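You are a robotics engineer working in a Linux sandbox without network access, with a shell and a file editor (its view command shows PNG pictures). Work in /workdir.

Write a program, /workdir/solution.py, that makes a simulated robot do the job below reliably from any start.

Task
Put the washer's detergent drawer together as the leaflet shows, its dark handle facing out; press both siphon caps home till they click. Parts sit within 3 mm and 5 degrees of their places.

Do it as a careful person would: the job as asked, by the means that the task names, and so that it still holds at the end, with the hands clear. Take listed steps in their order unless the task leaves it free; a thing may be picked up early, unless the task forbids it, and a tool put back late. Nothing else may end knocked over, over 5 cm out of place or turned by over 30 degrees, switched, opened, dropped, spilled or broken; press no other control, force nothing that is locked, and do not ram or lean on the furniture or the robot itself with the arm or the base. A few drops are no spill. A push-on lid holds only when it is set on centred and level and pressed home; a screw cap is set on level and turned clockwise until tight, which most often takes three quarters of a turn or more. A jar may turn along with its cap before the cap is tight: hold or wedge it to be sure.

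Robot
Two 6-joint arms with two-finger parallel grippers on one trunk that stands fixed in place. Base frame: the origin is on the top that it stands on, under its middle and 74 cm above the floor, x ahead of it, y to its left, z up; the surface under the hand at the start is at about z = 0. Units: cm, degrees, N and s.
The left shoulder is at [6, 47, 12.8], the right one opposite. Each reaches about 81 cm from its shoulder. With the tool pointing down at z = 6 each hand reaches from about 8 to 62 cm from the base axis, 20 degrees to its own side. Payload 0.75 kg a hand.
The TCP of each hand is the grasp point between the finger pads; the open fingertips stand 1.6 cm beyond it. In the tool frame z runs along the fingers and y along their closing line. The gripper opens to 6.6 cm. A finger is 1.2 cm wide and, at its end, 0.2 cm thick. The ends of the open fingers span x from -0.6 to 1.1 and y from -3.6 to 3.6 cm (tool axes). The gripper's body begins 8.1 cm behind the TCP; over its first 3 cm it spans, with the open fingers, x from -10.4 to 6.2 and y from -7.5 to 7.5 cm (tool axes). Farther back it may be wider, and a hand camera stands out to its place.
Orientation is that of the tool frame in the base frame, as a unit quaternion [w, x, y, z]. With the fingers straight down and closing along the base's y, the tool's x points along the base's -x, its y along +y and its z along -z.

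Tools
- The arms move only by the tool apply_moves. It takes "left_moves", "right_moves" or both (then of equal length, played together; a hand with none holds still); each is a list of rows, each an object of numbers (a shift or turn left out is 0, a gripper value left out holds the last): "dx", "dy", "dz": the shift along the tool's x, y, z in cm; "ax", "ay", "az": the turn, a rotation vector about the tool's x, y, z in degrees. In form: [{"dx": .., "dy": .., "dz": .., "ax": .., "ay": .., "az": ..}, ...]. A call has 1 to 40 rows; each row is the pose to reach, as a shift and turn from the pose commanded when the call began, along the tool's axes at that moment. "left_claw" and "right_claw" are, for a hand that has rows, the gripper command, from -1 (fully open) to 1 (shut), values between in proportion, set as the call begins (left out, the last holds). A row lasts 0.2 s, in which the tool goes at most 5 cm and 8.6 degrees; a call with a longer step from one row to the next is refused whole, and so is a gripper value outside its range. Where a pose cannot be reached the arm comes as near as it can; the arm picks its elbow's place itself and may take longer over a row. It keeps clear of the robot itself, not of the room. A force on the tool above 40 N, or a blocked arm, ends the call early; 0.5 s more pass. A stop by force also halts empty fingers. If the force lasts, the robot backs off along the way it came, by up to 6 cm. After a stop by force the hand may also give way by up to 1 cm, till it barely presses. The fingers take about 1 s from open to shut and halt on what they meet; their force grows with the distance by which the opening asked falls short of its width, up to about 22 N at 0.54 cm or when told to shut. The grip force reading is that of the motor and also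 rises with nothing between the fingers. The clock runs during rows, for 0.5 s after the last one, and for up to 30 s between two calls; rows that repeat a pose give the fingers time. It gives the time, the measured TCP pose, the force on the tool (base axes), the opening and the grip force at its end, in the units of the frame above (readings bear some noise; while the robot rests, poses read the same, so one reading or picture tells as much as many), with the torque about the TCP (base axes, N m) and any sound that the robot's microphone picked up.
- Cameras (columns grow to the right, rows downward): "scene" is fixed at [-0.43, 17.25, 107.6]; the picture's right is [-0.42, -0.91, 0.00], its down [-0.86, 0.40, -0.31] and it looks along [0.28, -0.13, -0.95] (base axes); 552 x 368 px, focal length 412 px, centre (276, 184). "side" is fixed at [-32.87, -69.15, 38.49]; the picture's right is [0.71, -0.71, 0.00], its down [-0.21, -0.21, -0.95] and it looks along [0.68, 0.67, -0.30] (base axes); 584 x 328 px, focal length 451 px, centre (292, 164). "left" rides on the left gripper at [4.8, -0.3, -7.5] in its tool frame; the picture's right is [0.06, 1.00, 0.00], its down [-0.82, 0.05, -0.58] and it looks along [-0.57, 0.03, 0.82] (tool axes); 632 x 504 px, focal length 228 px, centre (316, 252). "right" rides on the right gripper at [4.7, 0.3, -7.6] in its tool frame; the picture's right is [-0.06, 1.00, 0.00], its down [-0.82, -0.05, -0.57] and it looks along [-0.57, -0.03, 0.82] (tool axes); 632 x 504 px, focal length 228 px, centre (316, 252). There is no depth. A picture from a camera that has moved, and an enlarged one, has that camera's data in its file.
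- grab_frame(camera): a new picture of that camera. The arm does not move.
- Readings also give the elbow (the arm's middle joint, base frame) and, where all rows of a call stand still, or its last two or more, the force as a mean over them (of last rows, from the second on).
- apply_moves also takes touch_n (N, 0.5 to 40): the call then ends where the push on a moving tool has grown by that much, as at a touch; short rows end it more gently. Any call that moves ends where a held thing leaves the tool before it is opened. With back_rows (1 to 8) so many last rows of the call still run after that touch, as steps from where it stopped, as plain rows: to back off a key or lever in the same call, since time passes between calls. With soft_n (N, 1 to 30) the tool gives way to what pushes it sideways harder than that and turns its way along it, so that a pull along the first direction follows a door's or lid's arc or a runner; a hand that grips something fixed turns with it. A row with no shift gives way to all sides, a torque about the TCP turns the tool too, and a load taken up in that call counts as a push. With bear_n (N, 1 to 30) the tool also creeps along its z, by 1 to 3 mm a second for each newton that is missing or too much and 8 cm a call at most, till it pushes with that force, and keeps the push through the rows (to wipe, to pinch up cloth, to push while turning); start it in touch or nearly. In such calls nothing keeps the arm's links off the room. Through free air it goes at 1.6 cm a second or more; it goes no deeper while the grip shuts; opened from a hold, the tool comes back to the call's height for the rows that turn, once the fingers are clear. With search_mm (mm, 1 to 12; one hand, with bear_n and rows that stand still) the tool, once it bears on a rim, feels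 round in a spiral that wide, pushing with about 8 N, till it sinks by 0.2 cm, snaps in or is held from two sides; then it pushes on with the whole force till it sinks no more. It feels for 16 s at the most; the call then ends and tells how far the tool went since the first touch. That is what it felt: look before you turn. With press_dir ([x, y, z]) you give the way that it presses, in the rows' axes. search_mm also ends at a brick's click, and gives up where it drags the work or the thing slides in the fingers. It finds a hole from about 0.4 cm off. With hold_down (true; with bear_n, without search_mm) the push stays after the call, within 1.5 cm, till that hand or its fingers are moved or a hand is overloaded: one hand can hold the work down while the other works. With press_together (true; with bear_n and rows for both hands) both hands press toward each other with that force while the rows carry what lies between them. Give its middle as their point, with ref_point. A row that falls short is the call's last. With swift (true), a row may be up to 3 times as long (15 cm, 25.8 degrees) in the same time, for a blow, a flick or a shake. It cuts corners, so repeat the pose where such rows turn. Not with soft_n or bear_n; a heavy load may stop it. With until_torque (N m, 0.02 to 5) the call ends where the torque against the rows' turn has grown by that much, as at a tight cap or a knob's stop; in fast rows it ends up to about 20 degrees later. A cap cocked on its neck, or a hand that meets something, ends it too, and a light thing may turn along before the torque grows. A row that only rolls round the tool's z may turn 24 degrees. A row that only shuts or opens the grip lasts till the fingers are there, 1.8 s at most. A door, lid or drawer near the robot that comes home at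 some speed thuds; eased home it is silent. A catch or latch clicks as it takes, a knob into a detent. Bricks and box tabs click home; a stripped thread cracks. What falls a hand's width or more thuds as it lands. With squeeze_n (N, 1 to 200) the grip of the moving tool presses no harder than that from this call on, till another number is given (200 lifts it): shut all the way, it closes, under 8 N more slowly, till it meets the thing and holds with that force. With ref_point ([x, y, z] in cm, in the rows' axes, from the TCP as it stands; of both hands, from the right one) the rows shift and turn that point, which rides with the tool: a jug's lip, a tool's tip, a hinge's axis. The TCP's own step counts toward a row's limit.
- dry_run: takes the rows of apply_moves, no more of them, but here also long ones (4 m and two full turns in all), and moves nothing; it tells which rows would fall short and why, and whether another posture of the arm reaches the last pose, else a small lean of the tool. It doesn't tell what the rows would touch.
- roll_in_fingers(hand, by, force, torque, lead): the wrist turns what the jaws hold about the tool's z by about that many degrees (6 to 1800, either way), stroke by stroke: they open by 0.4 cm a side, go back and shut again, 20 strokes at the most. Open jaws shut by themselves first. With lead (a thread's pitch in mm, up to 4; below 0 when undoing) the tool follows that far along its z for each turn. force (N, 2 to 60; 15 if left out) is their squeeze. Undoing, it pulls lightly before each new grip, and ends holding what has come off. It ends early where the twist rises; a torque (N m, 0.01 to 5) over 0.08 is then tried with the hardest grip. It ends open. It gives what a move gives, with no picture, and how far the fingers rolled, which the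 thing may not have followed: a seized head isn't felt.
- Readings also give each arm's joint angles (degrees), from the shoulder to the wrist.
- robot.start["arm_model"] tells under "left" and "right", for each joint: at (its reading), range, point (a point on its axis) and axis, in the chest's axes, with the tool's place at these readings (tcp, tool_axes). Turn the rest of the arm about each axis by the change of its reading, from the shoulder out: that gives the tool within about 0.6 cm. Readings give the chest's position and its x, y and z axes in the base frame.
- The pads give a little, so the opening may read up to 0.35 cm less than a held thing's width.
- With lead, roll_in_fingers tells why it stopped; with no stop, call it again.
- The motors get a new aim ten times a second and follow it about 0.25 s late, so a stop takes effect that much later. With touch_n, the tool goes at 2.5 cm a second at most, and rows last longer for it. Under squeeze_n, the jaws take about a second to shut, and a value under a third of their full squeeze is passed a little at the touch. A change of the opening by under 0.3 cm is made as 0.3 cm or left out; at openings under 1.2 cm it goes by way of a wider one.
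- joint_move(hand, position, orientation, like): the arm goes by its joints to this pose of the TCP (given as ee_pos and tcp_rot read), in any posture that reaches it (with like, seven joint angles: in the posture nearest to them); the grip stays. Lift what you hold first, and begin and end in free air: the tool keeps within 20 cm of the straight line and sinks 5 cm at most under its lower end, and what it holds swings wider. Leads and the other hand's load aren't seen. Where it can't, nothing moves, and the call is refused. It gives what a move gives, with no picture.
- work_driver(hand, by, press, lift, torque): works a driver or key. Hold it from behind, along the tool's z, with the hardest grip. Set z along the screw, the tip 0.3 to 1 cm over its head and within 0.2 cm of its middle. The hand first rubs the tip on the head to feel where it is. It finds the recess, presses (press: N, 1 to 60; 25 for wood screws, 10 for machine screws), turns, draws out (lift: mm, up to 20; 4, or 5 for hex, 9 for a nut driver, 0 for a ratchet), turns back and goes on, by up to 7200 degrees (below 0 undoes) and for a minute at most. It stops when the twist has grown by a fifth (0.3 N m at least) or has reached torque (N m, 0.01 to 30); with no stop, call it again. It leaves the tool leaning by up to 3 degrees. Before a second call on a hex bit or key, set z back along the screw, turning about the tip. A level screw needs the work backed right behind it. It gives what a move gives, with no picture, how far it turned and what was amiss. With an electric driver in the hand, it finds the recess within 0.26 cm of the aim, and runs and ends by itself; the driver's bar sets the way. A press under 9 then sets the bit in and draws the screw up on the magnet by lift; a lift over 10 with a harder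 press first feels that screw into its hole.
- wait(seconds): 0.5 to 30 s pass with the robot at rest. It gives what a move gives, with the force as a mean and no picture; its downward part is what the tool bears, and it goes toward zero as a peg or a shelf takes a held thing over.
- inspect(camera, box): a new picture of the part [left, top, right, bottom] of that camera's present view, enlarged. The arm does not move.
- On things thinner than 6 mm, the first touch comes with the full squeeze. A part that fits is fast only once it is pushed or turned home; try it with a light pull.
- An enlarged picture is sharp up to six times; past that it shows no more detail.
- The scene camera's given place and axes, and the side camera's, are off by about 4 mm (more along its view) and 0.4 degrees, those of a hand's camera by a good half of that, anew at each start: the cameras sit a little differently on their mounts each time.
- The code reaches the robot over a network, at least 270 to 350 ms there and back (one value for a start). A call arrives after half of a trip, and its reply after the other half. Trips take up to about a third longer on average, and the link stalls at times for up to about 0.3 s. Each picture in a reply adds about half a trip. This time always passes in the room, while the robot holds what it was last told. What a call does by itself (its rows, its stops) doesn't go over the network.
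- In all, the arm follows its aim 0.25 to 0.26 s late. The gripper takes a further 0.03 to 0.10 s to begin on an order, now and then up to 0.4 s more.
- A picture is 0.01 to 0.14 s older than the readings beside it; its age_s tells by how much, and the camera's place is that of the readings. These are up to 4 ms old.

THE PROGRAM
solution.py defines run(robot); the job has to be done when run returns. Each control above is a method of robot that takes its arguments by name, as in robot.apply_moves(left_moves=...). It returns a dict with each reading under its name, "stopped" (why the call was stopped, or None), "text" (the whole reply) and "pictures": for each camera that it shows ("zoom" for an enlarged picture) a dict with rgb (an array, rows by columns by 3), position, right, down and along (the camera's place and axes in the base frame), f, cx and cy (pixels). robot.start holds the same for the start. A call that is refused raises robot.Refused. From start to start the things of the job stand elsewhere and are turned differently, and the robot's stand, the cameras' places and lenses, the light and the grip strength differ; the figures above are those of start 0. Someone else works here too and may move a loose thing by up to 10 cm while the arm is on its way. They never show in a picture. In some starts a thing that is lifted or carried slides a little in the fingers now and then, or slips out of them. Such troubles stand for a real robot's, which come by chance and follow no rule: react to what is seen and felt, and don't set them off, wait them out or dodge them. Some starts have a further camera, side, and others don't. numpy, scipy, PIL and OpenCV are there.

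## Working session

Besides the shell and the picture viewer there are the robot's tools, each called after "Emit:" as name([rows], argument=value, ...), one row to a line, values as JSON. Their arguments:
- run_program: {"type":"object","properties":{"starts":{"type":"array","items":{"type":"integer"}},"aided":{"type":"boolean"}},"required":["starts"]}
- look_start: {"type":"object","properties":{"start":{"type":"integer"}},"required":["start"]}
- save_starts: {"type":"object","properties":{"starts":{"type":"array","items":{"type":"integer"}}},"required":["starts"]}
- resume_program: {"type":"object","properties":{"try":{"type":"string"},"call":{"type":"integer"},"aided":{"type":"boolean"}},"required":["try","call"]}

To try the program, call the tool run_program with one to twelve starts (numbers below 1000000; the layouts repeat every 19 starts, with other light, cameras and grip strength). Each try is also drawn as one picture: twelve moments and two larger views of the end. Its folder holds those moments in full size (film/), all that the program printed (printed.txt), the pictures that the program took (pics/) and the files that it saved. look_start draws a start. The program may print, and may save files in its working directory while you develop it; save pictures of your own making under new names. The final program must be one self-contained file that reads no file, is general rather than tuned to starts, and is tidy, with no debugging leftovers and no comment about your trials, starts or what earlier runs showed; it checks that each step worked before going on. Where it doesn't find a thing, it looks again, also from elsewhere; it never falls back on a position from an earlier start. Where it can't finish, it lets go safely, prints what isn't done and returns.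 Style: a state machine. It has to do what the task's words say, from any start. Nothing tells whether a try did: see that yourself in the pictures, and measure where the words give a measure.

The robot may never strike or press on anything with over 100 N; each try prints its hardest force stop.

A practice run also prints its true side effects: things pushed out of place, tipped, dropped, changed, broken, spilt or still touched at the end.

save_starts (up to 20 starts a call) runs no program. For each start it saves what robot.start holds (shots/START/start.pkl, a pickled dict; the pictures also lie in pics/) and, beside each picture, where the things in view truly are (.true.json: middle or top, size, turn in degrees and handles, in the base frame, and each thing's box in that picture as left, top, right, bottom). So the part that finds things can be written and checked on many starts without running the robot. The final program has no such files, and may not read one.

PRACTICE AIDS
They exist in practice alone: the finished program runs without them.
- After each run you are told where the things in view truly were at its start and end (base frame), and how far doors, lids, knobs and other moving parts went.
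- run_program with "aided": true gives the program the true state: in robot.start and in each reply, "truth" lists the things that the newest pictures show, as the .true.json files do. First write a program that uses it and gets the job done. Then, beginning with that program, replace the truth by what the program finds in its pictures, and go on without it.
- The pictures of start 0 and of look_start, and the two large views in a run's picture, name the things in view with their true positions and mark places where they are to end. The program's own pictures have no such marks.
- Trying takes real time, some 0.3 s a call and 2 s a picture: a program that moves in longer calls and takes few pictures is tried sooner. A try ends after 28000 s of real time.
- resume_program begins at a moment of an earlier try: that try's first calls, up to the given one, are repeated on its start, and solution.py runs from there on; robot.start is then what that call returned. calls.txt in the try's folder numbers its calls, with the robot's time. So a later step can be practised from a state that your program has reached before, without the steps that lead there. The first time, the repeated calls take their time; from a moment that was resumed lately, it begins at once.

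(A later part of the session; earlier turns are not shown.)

```bash
cd /workdir; cat dev/p17_calib.py dev/p20_shapes.py dev/p25_things.py
```

```text
class Calibration:
    """How an arm truly stands for given readings: offsets of its joints, base and camera."""

    PRIOR = np.r_[np.full(6, 2.5), 0.7, 0.7, 0.3, np.full(3, 0.22), np.radians(np.full(3, 0.25))]
    NOISE = np.r_[np.full(3, 0.1), np.radians(np.full(3, 0.17))]

    def __init__(self, side, mount):
        self.side, self.told_mount = side, mount
        self.offsets, self.covariance = np.zeros(15), np.diag(self.PRIOR ** 2)
        self.sightings = []

    def mount(self):
        return self.told_mount @ from_twist(self.offsets[9:])

    def links(self, q):
        return [shift(*self.offsets[6:9]) @ T for T in chain(self.side, q + self.offsets[:6])]

    def camera(self, q):
        return self.links(q)[3] @ self.mount()

    def readings_for(self, T):
        q = joints_for(self.side, shift(*-self.offsets[6:9]) @ T)
        return None if q is None else q - self.offsets[:6]

    def _slopes(self, q):
        back, kept = inv(self.camera(q)), self.offsets
        columns = []
        for nudge in 1e-4 * np.eye(len(kept)):
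            self.offsets = kept + nudge
            columns.append(to_twist(back @ self.camera(q)) / 1e-4)
        self.offsets = kept
        return np.array(columns).T

    def doubt(self, q):
        """The covariance of the camera's pose at these readings."""
        J = self._slopes(q)
        return J @ self.covariance @ J.T + np.diag(self.NOISE ** 2)

    def learn(self, q, camera, covariance):
        """Take in where the camera was found to be at these readings."""
        self.sightings.append((q, camera, np.linalg.inv(covariance + np.diag(self.NOISE ** 2))))
        for _ in range(2):
            H, b = np.diag(self.PRIOR ** -2.0), -self.offsets / self.PRIOR ** 2
            for joints, seen, weight in self.sightings:
                J = self._slopes(joints)
                H, b = H + J.T @ weight @ J, b + J.T @ weight @ to_twist(inv(self.camera(joints)) @ seen)
            self.covariance = np.linalg.inv(H)
            self.offsets = self.offsets + self.covariance @ b
# ----------------------------------------------------------------------------
# Shapes of the parts
# ----------------------------------------------------------------------------

def block(x0, x1, y0, y1, z0, z1):
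    return np.array([[x0, y0, z0], [x1, y1, z1]], float)


def slab(x, y, size_x, size_y, z0, z1):
    return block(x - size_x / 2, x + size_x / 2, y - size_y / 2, y + size_y / 2, z0, z1)


BEVEL = 0.04


class Shape:
    """A part of one colour, made of blocks and upright rods, with points along its edges.

    `blocks` give edges except within `blanks`, `hiders` only hide what is behind them,
    `rods` are (x, y, radius, z0, z1) and `marks` are (block, face normal, colour) patches.
    """

    def __init__(self, colour, blocks=(), hiders=(), rods=(), marks=(), blanks=(), step=0.25):
        self.colour, self.rods, self.step, self.blanks = colour, list(rods), step, list(blanks)
        self.solid = np.array(list(blocks) + list(hiders)).reshape(-1, 2, 3)
        self.boxes = np.array(list(self.solid) + [slab(x, y, 2 * r, 2 * r, a, b) for x, y, r, a, b in rods])
        self.bounds = np.array([self.boxes[:, 0].min(0), self.boxes[:, 1].max(0)])
        self.middle = self.bounds.mean(0)
        rims = [[x + r * math.cos(a), y + r * math.sin(a), z] for x, y, r, *ends in rods for z in ends
                for a in np.arange(8) * math.pi / 4]
        self.corners = np.array([c for box in self.solid for c in itertools.product(*box.T)] + rims)
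        found = [self._block_edges(b) for b in blocks] + [self._mark_edges(*m) for m in marks]
        found = [edge for edges in found for edge in edges]
        self.edges = [np.concatenate(c) for c in zip(*found)] if found else None

    def _line(self, box, axis, corner):
        count = max(2, round((box[1, axis] - box[0, axis]) / self.step))
        points = np.tile(corner, (count, 1))
        points[:, axis] = box[0, axis] + (np.arange(count) + 0.5) / count * (box[1, axis] - box[0, axis])
        return points

    def _filled(self, points):
        p, boxes = points[:, None], np.array(list(self.solid) + self.blanks)
        return ((p > boxes[:, 0]) & (p < boxes[:, 1])).all(2).any(1)

    def _block_edges(self, box):
        """Per outer edge: points, the normals of its two faces, and no mark colour."""
        for a, b, c in ((0, 1, 2), (1, 2, 0), (2, 0, 1)):
            for sb, sc in itertools.product((0, 1), (0, 1)):
                corner = np.zeros(3)
                corner[b], corner[c] = box[sb, b], box[sc, c]
                n1, n2 = np.eye(3)[b] * (2 * sb - 1), np.eye(3)[c] * (2 * sc - 1)
                p = self._line(box, a, corner)
                p = p[~(self._filled(p + 0.02 * (n1 - n2)) | self._filled(p + 0.02 * (n2 - n1)))]
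                yield p, np.tile(n1, (len(p), 1)), np.tile(n2, (len(p), 1)), np.full(len(p), "", "U6")

    def _mark_edges(self, box, normal, colour):
        """Per side of a patch: points, its normal, the way out of it, and its colour."""
        c = int(np.argmax(np.abs(normal)))
        for a, b in itertools.permutations([i for i in range(3) if i != c]):
            if box[1, a] - box[0, a] < 0.5:
                continue
            for sb in (0, 1):
                corner = np.zeros(3)
                corner[b], corner[c] = box[sb, b], box[int(normal[c] > 0), c]
                p = self._line(box, a, corner)
                out = np.eye(3)[b] * (2 * sb - 1)
                yield p, np.tile(normal, (len(p), 1)), np.tile(out, (len(p), 1)), np.full(len(p), colour, "U6")

    def outline(self, eye):
        """Edges facing an eye: points, tangents, ways outward, kinds and colours.

        The kind is 0 at an outline, 1 at a crease under a top face and 2 at a mark.
        """
        found = []
        if self.edges is not None:
            p, n1, n2, mark = self.edges
            ray = unit(eye - p)
            f1, f2 = (ray * n1).sum(1), (ray * n2).sum(1)
            is_mark = mark != ""
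            crease = (np.minimum(f1, f2) > 0) & ~is_mark
            swap = np.where(crease, n2[:, 2] > 0.5, (f2 > f1) & ~is_mark)
            face, out = np.where(swap[:, None], n2, n1), np.where(swap[:, None], n1, n2)
            facing = np.where(swap, f2, f1)
            keep = (facing > 0.1) & ~(crease & ((face[:, 2] < 0.5) | (np.minimum(f1, f2) < 0.08)))
            kind = np.where(is_mark, 2, crease.astype(int))
            colour = np.where(is_mark, mark, self.colour)
            found.append([v[keep] for v in (p, np.cross(n1, n2), out, kind, colour)])
        for rod in self.rods:
            p, tangent, out = self._rod_outline(rod, eye)
            found.append([p, tangent, out, np.zeros(len(p), int), np.full(len(p), self.colour, "U6")])
        return [np.concatenate(c) for c in zip(*found)]

    def _rod_outline(self, rod, eye):
        x, y, r, z0, z1 = rod
        axis = np.array([x, y, 0.0])
        away = eye - axis
        heading = math.atan2(away[1], away[0])
        half = math.acos(min(1.0, r / max(math.hypot(away[0], away[1]), 1e-6)))
        pieces = []
        heights = np.arange(z0 + 0.3, z1 - 0.25, self.step / 2)
        for a in (heading - half, heading + half) if half > 0 else ():
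            out = np.tile([math.cos(a), math.sin(a), 0.0], (len(heights), 1))
            pieces.append((axis + r * out + heights[:, None] * UP, np.tile(UP, (len(heights), 1)), out))
        a = np.arange(0, 2 * math.pi, self.step / 2 / r)
        radial = np.c_[np.cos(a), np.sin(a), 0 * a]
        for z, sign in ((z0, -1), (z1, 1)):
            p = axis + r * radial + z * UP
            side_seen, end_seen = ((eye - p) * radial).sum(1) > 0, sign * (eye[2] - z) > 0
            keep = side_seen != end_seen
            out = unit(radial + sign * UP)
            pieces.append(((p - BEVEL * out)[keep], np.cross(UP, radial)[keep], out[keep]))
        return [np.concatenate(c) for c in zip(*pieces)]

    def hit(self, eye, points):
        """How far toward each point, as a fraction of the way, a ray from the eye meets the shape."""
        ray = points - eye
        ray = np.where(np.abs(ray) < 1e-9, 1e-9, ray)
        first = np.full(len(points), np.inf)
        for lo, hi in self.solid:
            a, b = (lo - eye) / ray, (hi - eye) / ray
            enter, leave = np.minimum(a, b).max(1), np.maximum(a, b).min(1)
            first = np.where((enter < leave) & (enter > 0), np.minimum(first, enter), first)
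        for x, y, r, z0, z1 in self.rods:
            e = eye[:2] - (x, y)
            qa, qb = (ray[:, :2] ** 2).sum(1), ray[:, :2] @ e
            root = np.sqrt(np.maximum(qb ** 2 - qa * (e @ e - (r - 0.03) ** 2), 0))
            a, b = (z0 + 0.05 - eye[2]) / ray[:, 2], (z1 - 0.05 - eye[2]) / ray[:, 2]
            enter = np.maximum((-qb - root) / qa, np.minimum(a, b))
            leave = np.minimum((-qb + root) / qa, np.maximum(a, b))
            first = np.where((enter < leave) & (enter > 0), np.minimum(first, enter), first)
        return first

    def contains(self, points):
        p = points[:, None]
        return ((p > self.solid[:, 0]) & (p < self.solid[:, 1])).all(2).any(1)


class Assembly:
    """A body with other shapes fixed to it, each at a pose that is square to the body."""

    def __init__(self, body, fixed):
        self.colour, self.members = body.colour, [(body, np.eye(4))] + fixed
        self.boxes = np.concatenate([np.sort(carry(T, shape.boxes), 1) for shape, T in self.members])
        self.corners = np.concatenate([carry(T, shape.corners) for shape, T in self.members])
        self.bounds, self.middle = np.array([self.corners.min(0), self.corners.max(0)]), body.middle

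    def outline(self, eye):
        found = []
        for shape, T in self.members:
            p, tangent, out, kind, colour = shape.outline(carry(inv(T), eye))
            p, keep = carry(T, p), np.ones(len(p), bool)
            for other, place in self.members:
                if other is not shape:
                    keep &= ~other.contains(carry(inv(place), p))
            found.append([v[keep] for v in (p, tangent @ T[:3, :3].T, out @ T[:3, :3].T, kind, colour)])
        return [np.concatenate(c) for c in zip(*found)]

    def hit(self, eye, points):
        return np.min([shape.hit(carry(inv(T), eye), carry(inv(T), points)) for shape, T in self.members], 0)
# ----------------------------------------------------------------------------
# The things of the job
# ----------------------------------------------------------------------------

FLOOR, RIM, LEDGE = 0.4, 4.4, 0.8
DIVIDER_X, BAY_X = 2.7, {"blue": 0.0, "green": 5.5}
POST_Y, POST_TOP, INSERT_Y, GATE_X, GATE_Y, PEG_Y, PEG_TOP = 6.3, 3.5, -4.0, -5.75, 1.0, -10.95, 3.2
CAP_RADIUS, CAP_LENGTH, PLATE_HEIGHT = 1.05, 5.6, 5.8
HOLDER_FLOOR, HOLDER_PITCH = 0.8, 4.5
LEAFLET_LEAN, LEAFLET_DEPTH = 30.0, 19.0
FINGERTIP, FULL_OPENING = 1.6, 6.6
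HALF_TURN = turn("z", 180)
SWIVELS = (0, -14, 14, -28, 28)


def tool_down(yaw, lean=0.0):
    """The tool pointing down; a lean moves the wrist toward `yaw` and raises the camera's side."""
    return turn("z", yaw) @ turn("y", 180 + lean)


def with_tip_at(tip, attitude):
    return pose(tip) @ attitude @ shift(z=-FINGERTIP)


class Grip:
    """A tool pose in a thing's frame, and the width that the fingers close on."""

    def __init__(self, T, width):
        self.T, self.width = T, width
        self.wide, self.loose = min(FULL_OPENING, width + 2.6), min(FULL_OPENING, width + 1.4)


def top_grips(place, width, leans):
    """Grips across the y of `place`, with the lower corner of the fingertips at its origin."""
    leans = sorted({sign * lean for lean in leans for sign in (-1, 1)})
    return [Grip(place @ with_tip_at(0.6 * abs(math.sin(math.radians(lean))) * UP, tool_down(yaw, lean)), width)
            for lean in leans for yaw in (0, 180)]


# The side that tells which way round a part lies: its normal, dark spots on lighter ground, and the turn that hides it.
Face = collections.namedtuple("Face", "normal spots ground backward")


class Node:
    """Something with a pose: a camera, or a thing."""

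    def __init__(self, T=None):
        self.T = None if T is None else T.copy()


class Thing(Node):
    """Something on the table. Its pose is None while it is not known.

    `rest` is its pose when it rests at the origin, `twins` are the turns that leave it
    alike, and `lookalikes` the moves that leave its outline much alike. It is sought
    within the range of `yaws`.
    """

    def __init__(self, name, shape, grips=(), rest=np.eye(4), twins=(np.eye(4),), lookalikes=(), yaws=(0, 180)):
        super().__init__()
        self.name, self.shape, self.body, self.grips = name, shape, shape, grips
        self.rest, self.twins, self.lookalikes, self.yaws = rest, twins, lookalikes, yaws
        self.radius = np.linalg.norm(np.ptp(shape.bounds, axis=0)) / 2

    def middle(self):
        return carry(self.T, self.shape.middle)


class Part(Thing):
    """A thing that goes into the drawer.

    `seat` is its place in the drawer's frame, `hurdles` are the heights above that at which
    it has to get through something narrow, and `bias` is the way off its seat in which that is easiest.
    The fingers open at the height `let_go`. `swivels` are the angles by which closing fingers may
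    turn it on the table.
    """

    def __init__(self, name, shape, grips, seat, hurdles, let_go=0.0, swivels=(0,), face=None, bias=np.eye(4), **more):
        super().__init__(name, shape, grips, **more)
        self.seat, self.hurdles, self.bias, self.let_go = seat, hurdles, bias, let_go
        self.swivels, self.face = swivels, face
        self.seated = self.examined = self.lifted = self.clicked = False
        self.stands = self.rest[2, 3] != HOLDER_FLOOR
        (x0, y0, _), (x1, y1, _) = shape.bounds
        self.feet = np.array([[x0, 0, 0], [x1, 0, 0], [0, y0, 0], [0, y1, 0]])


def make_drawer():
    """Origin under the middle of the tub; y runs from the front to the back."""
    tub = [block(-8.5, -8.2, -10, 10, 0, RIM), block(8.2, 8.5, -10, 10, 0, RIM),
           block(-8.2, 8.2, -10, -9.7, 0, RIM), block(-8.2, 8.2, 9.7, 10, 0, RIM),
           block(-7, 7, -12.1, -10, 0, LEDGE)]
    hiders = [block(-8.2, 8.2, -9.7, 9.7, 0, FLOOR), slab(-3.4, GATE_Y, 0.8, 1.0, 0, RIM),
              slab(-7.9, GATE_Y, 0.6, 1.0, 0, RIM)]
    hiders += [slab(x, y, 1.0, 0.6, 0, RIM - 0.05) for x in (-DIVIDER_X, DIVIDER_X) for y in (-9.4, 9.4)]
    hiders += [slab(x, POST_Y, 1.0, 1.0, 0, POST_TOP) for x in BAY_X.values()]
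    hiders += [slab(x, INSERT_Y + y, 3.2, 0.3, 0, 1.2) for x in BAY_X.values() for y in (-2.9, 2.9)]
    hiders += [slab(x, PEG_Y, 0.9, 0.9, 0, PEG_TOP) for x in (-5, 5)]
    marks = [(slab(x, 1.9, 2.4, 1.4, 0, FLOOR + 0.02), UP, colour) for colour, x in BAY_X.items()]
    marks += [(slab(x, 0, 0.23, 17.6, 0, FLOOR + 0.02), UP, "line") for x in (-DIVIDER_X, DIVIDER_X)]
    places = [shift(x, y, RIM - 1.2) @ turn("z", 90) for x, y in ((-8.35, -3), (-8.35, 4), (8.35, 1.5))]
    places += [shift(x, y, RIM - 1.2) for x in (-5.6, 0) for y in (-9.85, 9.85)]
    grips = [grip for place in places for grip in top_grips(place, 0.3, (0, 15, 30))]
    lookalikes = [shift(y=-1.0), HALF_TURN, shift(y=-1.0) @ HALF_TURN, shift(y=-2.1) @ HALF_TURN]
    return Thing("drawer", Shape("white", tub, hiders, marks=marks, step=0.3), grips, lookalikes=lookalikes, yaws=(0, 360))


def make_leaflet():
    """A sheet that leans back toward its y."""
    shape = Shape("white", [block(-21, 21, 0, 0.2, 0, 30.4)], step=0.6)
    return Thing("leaflet", shape, rest=turn("x", -LEAFLET_LEAN), yaws=(-135, -45))


def make_holder():
    bars = [slab(0, y + side, 10, 0.8, 0, 2.2) for y in (-HOLDER_PITCH, 0, HOLDER_PITCH) for side in (-0.6, 0.6)]
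    return Thing("holder", Shape("wood", hiders=[slab(0, 0, 10, 12, 0, HOLDER_FLOOR)] + bars))


def make_plate(name, colour, length, tab, seat):
    cuts = [slab(x, 0, 0.8, 0.4, -0.02, 0.4) for x in (-length / 2 + 0.05, length / 2 - 0.05)]
    shape = Shape(colour, [slab(0, 0, length, 0.3, 0, 4.0), slab(0, 0, tab, 0.3, 4.0, PLATE_HEIGHT)],
                  step=0.25 if length > 10 else 0.12, blanks=cuts)
    grips = top_grips(shift(z=4.35), 0.3, (0, 12, 24, 36))
    return Part(name, shape, grips, seat, [RIM - FLOOR], rest=shift(z=HOLDER_FLOOR), twins=(np.eye(4), HALF_TURN),
                lookalikes=[shift(x=x * length) for x in (-0.12, -0.06, 0.06, 0.12)])


def make_insert(name, colour):
    walls = [slab(x, 0, 0.28, 5.4, 0, 3.8) for x in (-2.31, 2.31)]
    walls += [slab(0, y, 4.34, 0.28, 0, 3.8) for y in (-2.56, 2.56)]
    hiders = [slab(0, 0, 4.4, 4.9, 0, 0.3), slab(0, 0, 4.4, 0.4, 0, 3.8)]
    shape = Shape(colour, walls + [slab(0, 0, 2.6, 0.4, 3.8, 5.8)], hiders, step=0.15)
    grips = top_grips(shift(z=4.25), 0.4, (0, 12, 24, 36, 46, 55))
    grips += top_grips(shift(z=2.2) @ turn("z", 90), 4.9, (46, 55, 62))
    seat = shift(BAY_X[colour], INSERT_Y, FLOOR)
    return Part(name, shape, grips, seat, [PLATE_HEIGHT, 0.75], swivels=SWIVELS, twins=(np.eye(4), HALF_TURN),
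                lookalikes=[turn("z", 90)])


def make_fascia():
    """The handle is on the side of -y."""
    shape = Shape("white", [slab(0, 0, 19.0, 1.8, 0, 6.0)], [block(-5.5, 5.5, -1.3, -0.9, 3.0, 4.4)])
    grips = top_grips(shift(z=4.3), 1.8, (0, 12, 24, 36, 46))
    along = np.arange(-4.5, 5, 1.0)
    spots, ground = (np.array([[x, y, z] for x in along]) for y, z in ((-1.2, 3.9), (-0.92, 5.4)))
    face = Face(np.array([0, -1.0, 0]), spots, ground, HALF_TURN)
    return Part("fascia", shape, grips, shift(0, PEG_Y, LEDGE), [RIM - LEDGE], swivels=SWIVELS, face=face,
                bias=shift(y=-0.09))


def make_cap(colour):
    """Origin in the middle of the mouth; z runs to the closed end, and x down when it lies."""
    shape = Shape(colour, rods=[(0, 0, CAP_RADIUS, 0, CAP_LENGTH)], step=0.2)
    grips = [Grip(shift(z=4.3 if slant < 60 else 2.8) @ tool_down(yaw, lean) @ shift(z=0.55 - FINGERTIP), 2 * CAP_RADIUS)
             for slant in (40, 47, 54, 70, 90, 110, 130) for yaw, lean in ((0, -slant), (180, slant))]
    ring = np.array([[math.cos(a), math.sin(a), 0.0] for a in np.arange(12) * math.pi / 6])
    face = Face(-UP, 0.25 * ring, 0.83 * ring, shift(z=CAP_LENGTH) @ turn("x", 180))
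    return Part(f"{colour} cap", shape, grips, shift(BAY_X[colour], POST_Y, FLOOR), [POST_TOP - FLOOR], 1.2, SWIVELS, face,
                rest=shift(-CAP_LENGTH / 2, 0, CAP_RADIUS) @ turn("y", 90), twins=[turn("z", a) for a in range(0, 360, 15)])


def make_parts():
    """The parts in the order of the leaflet."""
    dividers = [make_plate(f"{name} divider", "grey", 19.2, 4.0, shift(x, 0, FLOOR) @ turn("z", 90))
                for name, x in (("right", DIVIDER_X), ("left", -DIVIDER_X))]
    gate = make_plate("gate", "yellow", 4.8, 2.4, shift(GATE_X, GATE_Y, FLOOR))
    inserts = [make_insert("softener insert", "blue"), make_insert("bleach insert", "green")]
    return [make_cap("blue"), make_cap("green"), *dividers, gate, *inserts, make_fascia()]
```

```bash
cd /workdir; cat dev/p30_vision.py dev/p35_find.py
```

```text
# ----------------------------------------------------------------------------
# Seeing: shapes are fitted to the edges in pictures
# ----------------------------------------------------------------------------

def ramp(x, low, high):
    return np.clip((x - low) / (high - low), 0.0, 1.0)


def likeness(rgb, colour):
    """How much each pixel looks like a paint, from 0 to 1."""
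    r, g, b = np.moveaxis(np.log(rgb + 8.0), -1, 0)
    if colour == "blue":
        return ramp(b - r, 0.14, 0.36) * ramp(b - g, 0.08, 0.24)
    if colour == "green":
        return ramp(g - r, 0.08, 0.26) * ramp(g - b, 0.12, 0.36)
    if colour == "yellow":
        return ramp(g - b, 0.5, 0.9) * ramp(r - g, 0.36, 0.24) * ramp(r - g, -0.1, -0.02)
    neutral = ramp(r - b, 0.54, 0.32) * ramp(r - b, -0.5, -0.3) * ramp(g - r, 0.25, 0.12)
    if colour == "white":
        return neutral * ramp(g, math.log(50), math.log(80))
    if colour == "grey":
        return neutral * ramp(g, math.log(28), math.log(40))
    if colour == "dark":
        return ramp(rgb.max(-1), 50, 30)
    return np.ones_like(r)


def white_balance(rgb):
    """The gains that make the brightest things in a picture neutral."""
    pixels = rgb.reshape(-1, 3).astype(np.float32)
    brightness = pixels.sum(1)
    low, high = np.percentile(brightness, (94, 98))
    white = pixels[(brightness >= low) & (brightness <= high)].mean(0)
    return np.clip(white[1] / white, 0.8, 1.25)


def told_pose(picture):
    u, _, vt = np.linalg.svd(np.array([picture[k] for k in ("right", "down", "along")]).T)
    return pose(picture["position"], u @ vt)


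class View:
    """A picture; `camera` is the node of the camera that took it."""

    def __init__(self, picture, camera=None, gains=1.0):
        self.rgb = picture["rgb"].astype(np.float32) * gains
        self.f, self.centre = picture["f"], np.array([picture["cx"], picture["cy"]]) - 0.5
        self.told = told_pose(picture)
        self.camera = camera or Node(self.told)
        self.size = np.array(self.rgb.shape[1::-1])
        self.soft = cv2.GaussianBlur(self.rgb, (0, 0), 0.7)
        self.blind = np.zeros(self.rgb.shape[:2], np.float32)

    def project(self, in_camera):
        return self.f * in_camera[..., :2] / np.maximum(in_camera[..., 2:], 0.5) + self.centre

    def pixels(self, points):
        return self.project(carry(inv(self.camera.T), points))

    def rays(self, pixels):
        flat = (np.asarray(pixels, float) - self.centre) / self.f
        return np.concatenate([flat, np.ones_like(flat[..., :1])], -1) @ self.camera.T[:3, :3].T

    def on_level(self, pixels, z):
        """Where the rays through pixels cross the height z."""
        rays, eye = self.rays(pixels), self.camera.T[:3, 3]
        return eye + rays * (z - eye[2]) / np.minimum(rays[..., 2:], -1e-3)

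    def sample(self, image, pixels, outside=0):
        grid = pixels.reshape(len(pixels), -1, 2).astype(np.float32)
        values = cv2.remap(image, grid, None, cv2.INTER_LINEAR, borderValue=(outside,) * 3)
        return values.reshape(pixels.shape[:-1] + image.shape[2:])

    def cover(self, clouds):
        """A mask of the outlines around clouds of points."""
        mask = np.zeros_like(self.blind)
        for points in clouds:
            c = carry(inv(self.camera.T), points)
            if c[:, 2].min() > 1.0:
                hull = cv2.convexHull(np.clip(self.project(c), -2e4, 2e4).round().astype(np.int32))
                cv2.fillConvexPoly(mask, hull, 1.0)
        return mask


class Edges:
    """The edges of a part that a view should show, and where it shows such edges."""

    def __init__(self, view, part, others=()):
        self.view, self.part = view, part
        to_camera = inv(view.camera.T) @ part.T
        eye = inv(to_camera)[:3, 3]
        p, tangent, out, kind, colour = part.shape.outline(eye)
        c = carry(to_camera, p)
        u = view.project(c)
        along = view.project(carry(to_camera, p + 0.01 * tangent)) - u
        stretch = np.linalg.norm(along, axis=1) / 0.01 * c[:, 2] / view.f
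        n = unit(along[:, ::-1] * (1, -1))
        n *= np.sign(((view.project(carry(to_camera, p + 0.01 * out)) - u) * n).sum(1))[:, None]
        keep = (c[:, 2] > 2) & (u > 3).all(1) & (u < view.size - 4).all(1) & (stretch > 0.25)
        keep &= part.shape.hit(eye, p) > 1 - 0.12 / np.maximum(c[:, 2], 1)
        for other in others:
            if other is not part:
                to_other = inv(other.T) @ part.T
                keep &= other.shape.hit(carry(to_other, eye), carry(to_other, p)) > 1
        self.p, self.u, self.n, self.kind, self.colour = (v[keep] for v in (p, u, n, kind, colour))
        self.scale = view.f / c[keep, 2]
        beyond = view.rays(self.u + self.n * np.maximum(2.5, 0.08 * self.scale)[:, None]) @ part.T[:3, :3]
        self.alone = np.isinf(part.shape.hit(eye, eye + beyond)) & (self.kind == 0)

    def search(self, reach, most=4):
        """Look `reach` pixels to each side of every point and keep the best few edges."""
        self.reach, reach = reach, max(reach, 4)
        if not len(self.p):
            self.found, self.weight, self.open = np.zeros((0, most)), np.zeros((0, most)), np.zeros(0, bool)
            return self
        view, pad = self.view, 3
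        s = np.arange(-math.ceil(reach) - pad, math.ceil(reach) + pad + 1.0)
        line = self.u[:, None] + s[None, :, None] * self.n[:, None]
        side = self.n[:, None, ::-1] * (1, -1)
        rgb = sum(view.sample(view.soft, line + k * side) for k in (-1.5, 0, 1.5)) / 3
        hidden = view.sample(view.blind, line, outside=1) > 0.05
        hidden |= view.sample(np.zeros_like(view.blind), line, outside=1) > 0.05
        slope = np.gradient(rgb, axis=1)
        fall = -slope.mean(2)
        inner, outer = np.roll(rgb, 2, 1), np.roll(rgb, -2, 1)
        inside, outside = np.zeros((2,) + fall.shape)
        for colour in set(self.colour):
            rows = self.colour == colour
            inside[rows], outside[rows] = likeness(inner[rows], colour), likeness(outer[rows], colour)
        strength = np.sqrt((slope ** 2).mean(2))
        white, line_mark = (self.colour == "white")[:, None], (self.colour == "line")[:, None]
        plain = white | (self.colour == "grey")[:, None]
        crease, alone = (self.kind == 1)[:, None], self.alone[:, None]
        fits = np.where(crease, fall > 0, 1.0) * inside
        fits = np.where(white & ~crease, np.maximum((fall > 0) * np.maximum(inside, 0.35), alone * (1 - outside) * inside), fits)
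        fits = np.where(~plain & (alone | (self.kind == 2)[:, None]), np.clip(2 * (inside - outside), 0, 1), fits)
        fits = np.where(line_mark, (fall < 0) * likeness(outer, "white"), fits)
        left, right = np.roll(strength, 1, 1), np.roll(strength, -1, 1)
        peak = (strength >= left) & (strength > right) & ~(hidden | np.roll(hidden, 2, 1) | np.roll(hidden, -2, 1))
        contrast = strength / (rgb.mean(2) + 40)
        weight = peak * fits * ramp(contrast, 0.006, 0.05)
        weight[:, :pad] = weight[:, -pad:] = 0
        offset = s + 0.5 * (left - right) / np.minimum(left - 2 * strength + right, -1e-6)
        best = np.argsort(-weight * (1 + contrast), axis=1)[:, :most]
        self.found, self.weight = np.take_along_axis(offset, best, 1), np.take_along_axis(weight, best, 1)
        self.open = ~hidden[:, len(s) // 2 - 2:len(s) // 2 + 3].any(1)
        return self

    def misfit(self):
        """For the present poses: pixels to each edge found, and their slopes for part and camera."""
        to_camera = inv(self.view.camera.T) @ self.part.T
        c = carry(to_camera, self.p)
        moved = ((self.view.project(c) - self.u) * self.n).sum(1)
        g = np.c_[self.n, -(self.n * c[:, :2]).sum(1) / c[:, 2]] * (self.view.f / c[:, 2:])
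        h = g @ to_camera[:3, :3]
        return self.found - moved[:, None], np.c_[h, np.cross(self.p, h)], -np.c_[g, np.cross(c, g)]

    def sharpness(self):
        """The spread, in pixels, of well-fitted edges."""
        return np.hypot(0.6, 0.02 * self.scale)

    def support(self):
        """For the points that can be seen: how surely each lies on an edge, and the way that it tells a shift."""
        miss, by_part, _ = self.misfit()
        sure = (np.minimum(2 * self.weight, 1) * (np.abs(miss) < 2 * self.sharpness()[:, None])).max(1)
        return sure[self.open], (by_part[:, :3] @ self.part.T[:3, :3].T / self.scale[:, None])[self.open]


class Tie:
    """What is known beforehand of a node's pose, in the frame of `base` if there is one."""

    def __init__(self, node, cm, degrees, T=None, base=None):
        self.node, self.base = node, base
        self.T = T if T is not None else node.T.copy() if base is None else inv(base.T) @ node.T
        self.sigma = np.r_[np.broadcast_to(cm, 3), np.radians(np.broadcast_to(degrees, 3))]


def relax(edges, ties, nodes, narrowing, rounds=3):
    """Move the nodes so that the edges fit; returns the covariance of their poses."""
    slot = {id(node): slice(6 * i, 6 * i + 6) for i, node in enumerate(nodes)}

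    def add(blocks, wanted, weight):
        J = np.zeros((len(wanted), len(b)))
        for node, part in blocks:
            if id(node) in slot:
                J[:, slot[id(node)]] = part
        H[:] += J.T @ (J * weight[:, None])
        b[:] += J.T @ (wanted * weight)

    for _ in range(rounds):
        H, b = 1e-6 * np.eye(6 * len(nodes)), np.zeros(6 * len(nodes))
        for e in edges:
            if len(e.p):
                miss, by_part, by_camera = e.misfit()
                sigma = np.maximum(e.reach / narrowing, e.sharpness())
                share = e.weight * np.exp(-0.5 * (miss / sigma[:, None]) ** 2)
                total = share.sum(1)
                wanted = (share * miss).sum(1) / np.maximum(total, 1e-9)
                weight = 0.25 * total / (total + 0.2) / sigma ** 2
                add([(e.part, by_part), (e.view.camera, by_camera)], wanted, weight)
        for tie in ties:
            now = tie.node.T if tie.base is None else inv(tie.base.T) @ tie.node.T
            blocks = [(tie.node, np.eye(6)), (tie.base, -adjoint(inv(now)))]
            add(blocks, -to_twist(inv(tie.T) @ now), tie.sigma ** -2.0)
        step = np.linalg.solve(H, b)
        for node in nodes:
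            node.T = node.T @ from_twist(step[slot[id(node)]])
    return np.linalg.inv(H)


def fit(pairs, ties, others, reach):
    """Fit the tied nodes to (view, part) pairs, from `reach` cm off down to a fraction of a pixel."""
    nodes = [tie.node for tie in ties]
    pixels = np.array([reach * view.f / np.linalg.norm(part.middle() - view.camera.T[:3, 3]) for view, part in pairs])
    while True:
        edges = [Edges(view, part, others).search(max(size, 3)) for (view, part), size in zip(pairs, pixels)]
        for narrowing in (2, 3, 4):
            covariance = relax(edges, ties, nodes, narrowing)
        if pixels.max() <= 4:
            return edges, covariance
        pixels = pixels / 2.8
# ----------------------------------------------------------------------------
# Finding a thing that rests on the table
# ----------------------------------------------------------------------------

TABLE = np.array([[-12.0, -60.0], [75.0, 62.0]])


@functools.lru_cache(maxsize=None)
def probes(thing):
    """For a thing at rest: points within it, and pairs of points beside it of which one always shows what is behind."""
    shape, rng = thing.body, np.random.default_rng(0)
    sizes = np.sort(shape.boxes[:, 1] - shape.boxes[:, 0])
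    areas = sizes[:, 1] * sizes[:, 2]
    boxes = shape.boxes[rng.choice(len(areas), 300, p=areas / areas.sum())]
    spread = rng.uniform(0.1, 0.9, (300, 3)) if shape.rods else rng.beta(0.35, 0.35, (300, 3))
    inner = carry(thing.rest, boxes[:, 0] + (boxes[:, 1] - boxes[:, 0]) * spread)
    upright = int(np.argmax(np.abs(thing.rest[2, :3]) / np.ptp(shape.bounds, axis=0)))
    pairs = []
    for along, across in itertools.permutations([i for i in range(3) if i != upright]):
        low, high = shape.bounds[:, along]
        for t, side in itertools.product(np.linspace(0.05, 0.95, 3 + int((high - low) / 3)), (0, 1)):
            pair = shape.bounds.copy()
            pair[:, along], pair[:, across] = low + t * (high - low), shape.bounds[side, across] + (1.4 * side - 0.7)
            pairs.append(pair)
    # Higher up, a wall may be behind the thing.
    pairs = carry(thing.rest, pairs)
    return inner[inner[:, 2] < 11][:100], pairs[pairs[:, 0, 2] < 11]


def resting(thing, place):
    """The pose of a thing at (x, y, yaw)."""
    return shift(*place[:2]) @ turn("z", place[2]) @ thing.rest


def place_of(thing, T):
    level = T @ inv(thing.rest)
    return np.r_[level[:2, 3], yaw_of(level)]


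class Silhouette:
    """Rates places (x, y, yaw) of a thing by how well its paint fills its outline in a view."""

    def __init__(self, view, thing, others):
        self.view, self.thing = view, thing
        clouds = [carry(other.T, other.shape.corners) for other in others if other is not thing]
        self.unsure = np.maximum(view.blind, view.cover(clouds)) > 0
        self.paint = likeness(view.soft, thing.shape.colour).astype(np.float32)
        self.inner = np.where(self.unsure, np.float32(0.5), self.paint)
        self.outer = np.where(self.unsure, np.float32(0.25), self.paint)

    def _values(self, image, outside, places, points):
        c, s = np.cos(np.radians(places[:, 2:])), np.sin(np.radians(places[:, 2:]))
        x, y, z = points.reshape(-1, 3).T
        moved = np.stack([places[:, :1] + c * x - s * y, places[:, 1:2] + s * x + c * y, 0 * c + z], -1)
        return self.view.sample(image, self.view.pixels(moved), outside).reshape(len(places), *points.shape[:-1])

    def rate(self, places):
        inner, pairs = probes(self.thing)
        return np.concatenate([self._values(self.inner, 0.5, some, inner).mean(1)
                               - self._values(self.outer, 0.25, some, pairs).min(2).mean(1)
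                               for some in np.array_split(places, 1 + len(places) // 4000)])

    def guesses(self, count=3):
        """The poses that rate best, from different spots."""
        inner, rng = probes(self.thing)[0], np.random.default_rng(0)
        middle, radius = inner.mean(0), np.ptp(inner[:, :2], axis=0).max() / 2
        cell = float(np.clip(np.ptp(inner[:, :2], axis=0).min() / 8, 0.5, 2.0))
        seeds = self.view.on_level(np.argwhere((self.paint > 0.4) & ~self.unsure)[:, ::-1], middle[2])[:, :2]
        seeds = np.unique(np.round(seeds[((seeds > TABLE[0]) & (seeds < TABLE[1])).all(1)] / cell), axis=0) * cell
        if not len(seeds):
            return []
        step = min(15.0, math.degrees(1.5 * cell / radius))
        places = np.concatenate([np.c_[seeds - carry(turn("z", yaw), middle)[:2], np.full(len(seeds), yaw)]
                                 for yaw in np.arange(*self.thing.yaws, step)])
        rates, found = self.rate(places), []
        for _ in range(count):
            best = places[rates.argmax()]
            rates[np.linalg.norm(places[:, :2] - best[:2], axis=1) < 3.0] = -1
            for spread in (1.0, 0.7, 0.5, 0.3, 0.15):
                near = np.r_[[best], best + spread * rng.normal(size=(200, 3)) * (cell, cell, step)]
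                best = near[self.rate(near).argmax()]
            found.append((self.rate(best[None])[0], resting(self.thing, best)))
        return [T for rate, T in sorted(found, key=lambda item: -item[0]) if rate > 0.35]


def table_tie(thing, cm=2.0, degrees=15.0):
    """The tie of a thing that rests on the table: it can slide and turn, but hardly tilt."""
    upright = np.abs(thing.T[2, :3]) > 0.8
    return Tie(thing, np.where(upright, 0.03, cm), np.where(upright, degrees, 0.3))


def soundness(edges):
    """How well edges bear a fit out, from 0 to 1: on the whole, and for the shift that they tell worst.

    A few points count for little. One view need not tell the height.
    """
    supports = [e.support() for e in edges]
    sure, ways = (np.concatenate(c) for c in zip(*supports))
    ways = ways[:, :2 if len(edges) == 1 else 3]
    seen, fitting = ways.T @ ways + 2 * np.eye(ways.shape[1]), ways.T @ (ways * sure[:, None])
    worst = np.linalg.eigvals(np.linalg.solve(seen, fitting)).real.min()
    return float(np.mean([some.sum() / (len(some) + 6) for some, _ in supports]) + worst) / 2


def best_fit(pairs, starts, make_ties, others, reach, enough=1.0):
    """Fit from each start, a list of (node, pose), till one is sound `enough`; keeps the best and rates it."""
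    results = []
    for count, start in enumerate(starts):
        for node, T in start:
            node.T = T
        ties = make_ties()
        edges, covariance = fit(pairs, ties, others, reach)
        results.append((soundness(edges), covariance, [(tie.node, tie.node.T) for tie in ties]))
        if max(result[0] for result in results) > enough - 0.005 * count:
            break
    quality, covariance, poses = max(results, key=lambda result: result[0])
    for node, T in poses:
        node.T = T
    return quality, covariance


def refit(views, thing, others):
    """Fit a thing on the table, which may have slid a little, and the hands' cameras that see it."""
    cameras = [(view.camera, view.camera.T) for view in views]
    level = turn("z", place_of(thing, thing.T)[2])
    slides = [(0, 0)] + [(far * x, far * y) for far in (0.6, 1.3, 2.2) for x, y in ((1, 0), (-1, 0), (0, 1), (0, -1))]
    starts = [cameras + [(thing, pose(carry(level, (*slide, 0))) @ thing.T)] for slide in slides]
    return best_fit([(view, thing) for view in views], starts,
                    lambda: [Tie(view.camera, 0.2, 0.25) for view in views] + [table_tie(thing, 0.5, 5)], others, 0.7, 0.8)[0]


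def refit_held(views, part, tool, others):
    """Fit a part that may have slid or turned between the fingertips of a tool."""
    slips = itertools.product((0, 0.8, -0.8, 1.6, -1.6), (0, 0.7, -0.7, 1.4), (0, 8, -8, 17, -17, 28, -28, 40, -40))
    slips = sorted(slips, key=lambda slip: abs(slip[0]) + abs(slip[1]) + abs(slip[2]) / 22)[:70]
    tips = tool @ shift(z=FINGERTIP - 0.4)
    starts = [[(part, tips @ shift(x=x, z=z) @ turn("y", angle) @ inv(tips) @ part.T)] for x, z, angle in slips]
    return best_fit([(view, part) for view in views], starts, lambda: [free_tie(part)], others, 0.6, 0.75)[0]


def free_tie(part):
    return Tie(part, 0.3, (4, 4, 0.1 if part.body.rods else 4))


def facing(view, part, others):
    """1 if the part lies the way round it is thought to, -1 if the other way, and 0 if the view does not tell."""
    for sign, T in ((1, part.T), (-1, part.T @ part.face.backward)):
        eye = view.camera.T[:3, 3]
        if unit(carry(inv(T), eye) - part.face.spots.mean(0)) @ part.face.normal < 0.35:
            continue
        levels = []
        for points in (carry(T, part.face.spots), carry(T, part.face.ground)):
            pixels = view.pixels(points)[None]
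            seen = (view.sample(view.blind, pixels, outside=1)[0] < 0.05) & in_sight(eye, points, others, part)
            levels.append(np.median(view.sample(view.soft, pixels)[0].max(1)[seen]) if seen.mean() > 0.4 else np.nan)
        ratio = levels[0] / levels[1]
        return sign if ratio < 0.62 else -sign if ratio > 0.8 else 0
    return 0


def in_sight(eye, points, things, but=None):
    """Which points no thing hides from an eye."""
    seen = np.ones(len(points), bool)
    for thing in things:
        if thing is not but:
            seen &= thing.shape.hit(carry(inv(thing.T), eye), carry(inv(thing.T), points)) > 1
    return seen
```

```bash
cd /workdir; cat dev/p40_room.py dev/p45_hand.py
```

```text
# ----------------------------------------------------------------------------
# Keeping clear: the arms are balls (x, y, z, radius), the room is boxes
# ----------------------------------------------------------------------------

# A finger's sections: z, half of the spread along x, y beyond the opening, radius.
FINGER = np.array([[1.35, 0.38, 0.08, 0.24], [0.6, 0.55, 0.28, 0.34], [-0.3, 0.75, 0.5, 0.5], [-1.6, 1.05, 0.95, 0.75],
                   [-3.2, 1.4, 1.4, 1.05], [-5.2, 2.0, 1.65, 1.25], [-7.0, 1.3, 1.65, 1.5]])
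FINGER_BALLS = 4 * len(FINGER)
PALM = np.array([[x, y, -9.2, 2.4] for x in (-1.0, 1.0) for y in (-6.2, -3.1, 0, 3.1, 6.2)]
                + [[4.7, 0, -8.3, 2.0], [-8.5, -0.8, -12.2, 3.5], [-8.5, 0.8, -12.2, 3.5], [-4.5, 0, -12.5, 2.6],
                   [0, 0, -13, 3.8]])
HAND_BALLS = FINGER_BALLS + len(PALM)
WRIST = np.array([[0, 0, -16.5, 4.0], [0, 0, -20, 4.6]])
LOWER_LINK = np.array([[0, 0, z, r] for z, r in ((0, 5.5), (5, 4.5), (10, 4.2), (15, 4.0), (20, 4.6), (25, 4.6))])
UPPER_LINK = np.array([[0, 0, z, 4.8] for z in (14, 20, 26, 30)])
FURNITURE = np.array([block(-50, 150, 66, 80, -10, 150), slab(0, 0, 11, 11, 0, 4.5), block(-50, 2.5, -3, 3, 0, 120)]
                     + [slab(6, y, size, size, 0, top) for y in (-47, 47) for size, top in ((19, 2.5), (12, 8))])


def moved_balls(T, balls):
    return np.c_[carry(T, balls[:, :3]), balls[:, 3]]


@functools.lru_cache(maxsize=64)
def tool_balls(opening):
    fingers = [[sx * x, sy * (y + opening / 2), z, r] for sy in (-1, 1) for z, x, y, r in FINGER for sx in (-1, 1)]
    return np.r_[fingers, PALM, WRIST]


def arm_balls(links, opening):
    """The fingers, the rest of the hand, the wrist and the two links, in that order."""
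    base, elbow, _, tool = links
    return np.r_[moved_balls(tool, tool_balls(round(opening, 1))), moved_balls(elbow, LOWER_LINK),
                 moved_balls(base, UPPER_LINK)]


def part_balls(shape, T):
    """Points all over a shape's bounding box."""
    ticks = [np.linspace(lo, hi, 2 + int((hi - lo) / 2.5)) for lo, hi in shape.bounds.T]
    return moved_balls(T, np.array([[*p, 0.0] for p in itertools.product(*ticks)]))


def ball_gap(some, others):
    return float((cdist(some[:, :3], others[:, :3]) - some[:, 3:] - others[:, 3]).min(initial=np.inf))


class Room:
    """What an arm has to keep clear of: (pose, boxes) groups, and the balls of the other arm."""

    def __init__(self, groups, balls=np.zeros((0, 4))):
        self.groups, self.balls = list(groups), balls
        frames = np.array([inv(T @ pose(box.mean(0)))[:3] for T, boxes in self.groups for box in boxes])
        self.axes, self.origins = frames[:, :, :3].reshape(-1, 3).T, frames[:, :, 3].reshape(-1)
        self.halves = np.array([(box[1] - box[0]) / 2 for _, boxes in self.groups for box in boxes])

    def plus(self, shape, T):
        return Room(self.groups + [(T, shape.boxes)], self.balls)

    def gap(self, balls, table=True):
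        """The least distance of these balls from anything."""
        out = np.abs(balls[:, :3] @ self.axes + self.origins).reshape(len(balls), -1, 3) - self.halves
        distance = np.sqrt((np.maximum(out, 0) ** 2).sum(2)) + np.minimum(out.max(2), 0)
        least = min((distance.min(1) - balls[:, 3]).min(), ball_gap(balls, self.balls) - 1.0)
        return min(least, (balls[:, 2] - balls[:, 3]).min()) if table else least

    def clearance(self, links, opening, load=None):
        """The least gap of an arm, with the balls of its load in the tool's frame, from the room and itself."""
        balls = arm_balls(links, opening)
        if load is not None:
            balls = np.r_[moved_balls(links[3], load), balls]
        rest = len(WRIST) + len(LOWER_LINK) + len(UPPER_LINK)
        own = ball_gap(balls[:-rest - 1], balls[len(WRIST) - rest:-len(UPPER_LINK) - 1])
        own = min(own, ball_gap(balls[:-rest], balls[-len(UPPER_LINK):]))
        return min(self.gap(balls), own + 2.0)
# ----------------------------------------------------------------------------
# Moving an arm
# ----------------------------------------------------------------------------

class Trouble(Exception):
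    """A step has not worked."""


class Link:
    """The robot and its latest readings. `stops` counts the calls after which it held the pose that it read."""

    def __init__(self, robot):
        self.robot, self.reply, self.clicks, self.stops = robot, robot.start, 0, 0

    def _call(self, control, arguments):
        try:
            reply = getattr(self.robot, control)(**arguments)
        except self.robot.Refused as refusal:
            raise Trouble(f"{control} was refused: {refusal}") from None
        self.clicks += any(sound in str(reply.get("heard")) for sound in ("snap", "click"))
        return reply

    def act(self, control, **arguments):
        self.reply = self._call(control, arguments)
        self.stops += bool(self.reply["stopped"])
        return self.reply

    def picture(self, camera, box=None):
        if box is None:
            return self._call("grab_frame", dict(camera=camera))["pictures"][camera]
        return self._call("inspect", dict(camera=camera, box=box))["pictures"]["zoom"]


class Friction:
    """By how much the command has to lead each joint, learnt from moves in like postures.

    A `way` tells for each joint where it is heading, from -1 through 0 (at rest) to 1.
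    """

    SLACK = np.array([0.15, 1.05, 0.35, 0.2, 0.22, 0.2])

    def __init__(self):
        self.samples = [np.zeros((0, 8))] * 6

    @staticmethod
    def _kinship(a, b):
        apart = cdist(a[:, :6] * LEVERS, b[:, :6] * LEVERS, "sqeuclidean")
        return (0.3 + 0.05 * np.outer(a[:, 6], b[:, 6])) * np.exp(-apart / 9000) + 0.02 * np.exp(-apart / 250)

    def lead(self, q, way):
        lead = way * self.SLACK
        for j, known in enumerate(self.samples):
            weights = np.linalg.solve(self._kinship(known, known) + 0.025 * np.eye(len(known)), known[:, 7])
            lead[j] += self._kinship(np.r_[q, way[j]][None], known)[0] @ weights
        return lead

    def learn(self, q, way, moved, ahead):
        """A joint that has moved trails its command by its lead; one that has stuck needs at least as much."""
        stuck = (np.abs(moved) < 0.15) & (way * (ahead - self.lead(q, way)) > 0.1)
        for j in np.flatnonzero((np.abs(way) == 1) & ((way * moved > 0.15) | stuck)):
            self.samples[j] = np.r_[self.samples[j][-120:], [[*q, way[j], ahead[j] - way[j] * self.SLACK[j]]]]


class Hand:
    """An arm with soft joints, which is steered by its joint readings.

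    `drift` is the calibration's remaining error near the present pose, as last seen by the hand's
    camera. `load` is what it holds, `hold` the grip that it took, and `grip` where the tool now is
    in the load's frame.
    """

    STIFFNESS = np.array([43.0, 265.0, 227.0, 10.0, 37.0, 10.0])
    TIPS = np.array([[0, 0, FINGERTIP], [3.0, 0, FINGERTIP], [-3.0, 0, FINGERTIP]])

    def __init__(self, link, side):
        self.link, self.side = link, side
        self.calibration = Calibration(side, inv(self.reading()) @ told_pose(link.reply["pictures"][side]))
        self.friction, self.drift = Friction(), np.eye(4)
        self.command, self.stops = self.joints(), 0
        self.load = self.hold = self.grip = None

    def reading(self):
        w, x, y, z = self.link.reply[f"{self.side}_tcp_rot"]
        return pose(self.link.reply[f"{self.side}_ee_pos"], Rotation.from_quat([x, y, z, w]).as_matrix())

    def joints(self):
        q = joints_for(self.side, self.reading())
        return np.delete(self.link.reply[f"{self.side}_joint angles"], 2) if q is None else q

    def opening(self):
        return self.link.reply[f"{self.side}_opening"]

    def bearing(self):
        """The upward force on the tool, friction in the joints included."""
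        return self.link.reply[f"{self.side}_ft_force"][2]

    def links(self, q=None):
        return [self.drift @ T for T in self.calibration.links(self.joints() if q is None else q)]

    def tool(self):
        return self.links()[3]

    def camera(self):
        return self.tool() @ self.calibration.mount()

    def balls(self):
        return arm_balls(self.links(), self.opening())

    def load_balls(self):
        return None if self.load is None else part_balls(self.load.shape, inv(self.grip))

    def track_load(self):
        if self.load is not None:
            self.load.T = self.tool() @ inv(self.grip)

    def reach(self, T):
        """The readings that put the tool at T, or as near as the arm's length allows."""
        inward = unit((shoulder(self.side) - T[:3, 3]) * (1, 1, 0))
        for short in np.arange(0, 4, 0.1):
            q = self.calibration.readings_for(pose(short * inward) @ inv(self.drift) @ T)
            if q is not None and q[2] > JOINT_LOW[2] and headroom(q) > -10:
                return np.clip(q, JOINT_LOW - 3, COMMAND_HIGH)
        raise Trouble(f"the {self.side} arm cannot reach its aim")

    def set_command(self, q):
        """Tell the arm outright where to be, near where it is. Rows only tell it how to move on from there."""
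        T = chain(self.side, q)[3]
        x, y, z, w = Rotation.from_matrix(T[:3, :3]).as_quat().tolist()
        self.link.act("joint_move", hand=self.side, position=T[:3, 3].tolist(), orientation=[w, x, y, z],
                      like=np.insert(q, 2, 0.0).tolist())
        self.command, self.stops = q, self.link.stops

    def send(self, aims, pace=1.0, rests=0, **options):
        """Lead the joints through these commands, at a fraction of the top speed."""
        if self.stops < self.link.stops:
            self.set_command(self.joints())
        path, last = [], self.command
        for aim in np.minimum(np.reshape(aims, (-1, 6)), COMMAND_HIGH):
            count = math.ceil(max(1e-6, np.abs(aim - last) @ LEVERS / (6.0 * pace)))
            while True:
                leg = [last + (aim - last) * k / count for k in range(count + 1)]
                steps = [gap(a, b) for a, b in itertools.pairwise(chain(self.side, q)[3] for q in leg)]
                if (np.max(steps, 0) <= np.array([4.5, 8.0]) * pace).all():
                    break
                count += 1
            path, last = path + leg[1:], aim
        path += [last] * rests
        for first in range(0, len(path), 40):
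            self._send_rows(path[first:first + 40], options)

    def _send_rows(self, path, options):
        back = inv(chain(self.side, self.command)[3])
        twists = [to_twist(back @ chain(self.side, q)[3]) for q in path]
        rows = [dict(zip(("dx", "dy", "dz", "ax", "ay", "az"), map(float, np.r_[v[:3], np.degrees(v[3:])])))
                for v in twists]
        reply = self.link.act("apply_moves", **{f"{self.side}_moves": rows}, **options)
        self.command = path[-1]
        self.track_load()
        if reply["stopped"]:
            raise Trouble(f"the {self.side} arm was stopped: {reply['stopped']}")
        if any(key.startswith(f"{self.side} hand") for key in reply):
            self.set_command(self.joints())
            if gap(self.reading(), chain(self.side, path[-1])[3])[0] > 4:
                raise Trouble(f"the {self.side} arm has fallen short")

    def _follow(self, line, since, pace, rests, learn=False):
        """Lead the joints through these readings, to the last of which they come from `since`."""
        before, way = self.joints(), np.clip((line[-1] - since) / 0.15, -1, 1)
        lead = self.friction.lead(line[-1], way)
        self.send([q + lead for q in line], pace, rests)
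        if learn:
            self.friction.learn(self.joints(), way, self.joints() - before, self.command - self.joints())

    def travel(self, route):
        """Go through free air by these joint readings."""
        self.drift = np.eye(4)
        self._follow(route, ([self.joints()] + route)[-2], 0.85 if self.load is None else 0.6, 2, len(route) == 1)

    def step(self, T, pace=0.5, rests=0, learn=False):
        """One straight move to T, good to a few mm."""
        start = self.tool()
        twist = to_twist(inv(start) @ T)
        count = math.ceil(max(1e-6, np.linalg.norm(twist[:3]) / 1.5, np.linalg.norm(twist[3:]) / 0.1))
        line = [self.reach(start @ from_twist(twist * k / count)) for k in range(1, count + 1)]
        self._follow(line, self.joints(), pace, rests, learn)

    def approach(self, T, way=-UP):
        """Ease up to T along `way`. With every joint coming from a known side, that is good to about a mm."""
        before, q = self.reach(pose(-0.6 * way) @ T), self.reach(T)
        run = np.copysign(np.maximum(np.abs(q - before), 0.1 + 0.12 / LEVERS), q - before)
        self._follow([q - run], self.joints(), 0.4, 1, True)
        self._follow([q - t * run for t in (0.8, 0.55, 0.35, 0.18, 0.07, 0)], q - run, 0.4, 1, True)

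    def miss(self, T, points=TIPS):
        """How far points of the tool's frame are from where T would put them: sideways, and upward."""
        off = carry(self.tool(), points) - carry(T, points)
        return np.linalg.norm(off[:, :2], axis=1).max(), off[:, 2].mean()

    def settle(self, T, within, points=TIPS, way=-UP, tries=7):
        """Approach T till the points are `within` cm of their places sideways, and nearly so in height."""
        for count in range(tries):
            self.approach(T, way)
            aside, above = self.miss(T, points)
            if aside <= within * (1 + 0.15 * count) and abs(above) <= 0.25:
                return
        if aside > 0.5 or abs(above) > 0.5:
            raise Trouble(f"the {self.side} hand does not get to its aim")

    def push(self, force):
        """Press with the fingertips, by bending the soft joints as that force (N) would."""
        def tip(joints):
            return carry(self.links(joints)[3], self.TIPS[0]) / 100

        q = self.joints()
        torque = np.array([(tip(q + nudge) - tip(q)) @ force / math.radians(0.01) for nudge in 0.01 * np.eye(6)])
        bend = np.degrees(torque / self.STIFFNESS)
        self.send([q + self.friction.lead(q, np.clip(bend / 0.3, -1, 1)) + bend], pace=0.15, rests=1)

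    def open(self, width):
        self.load = self.hold = self.grip = None
        self.send([], rests=1, **{f"{self.side}_claw": max(-1.0, 1 - 2 * width / FULL_OPENING)})

    def shut(self):
        self.send([], rests=2, **{f"{self.side}_claw": 1.0})
```

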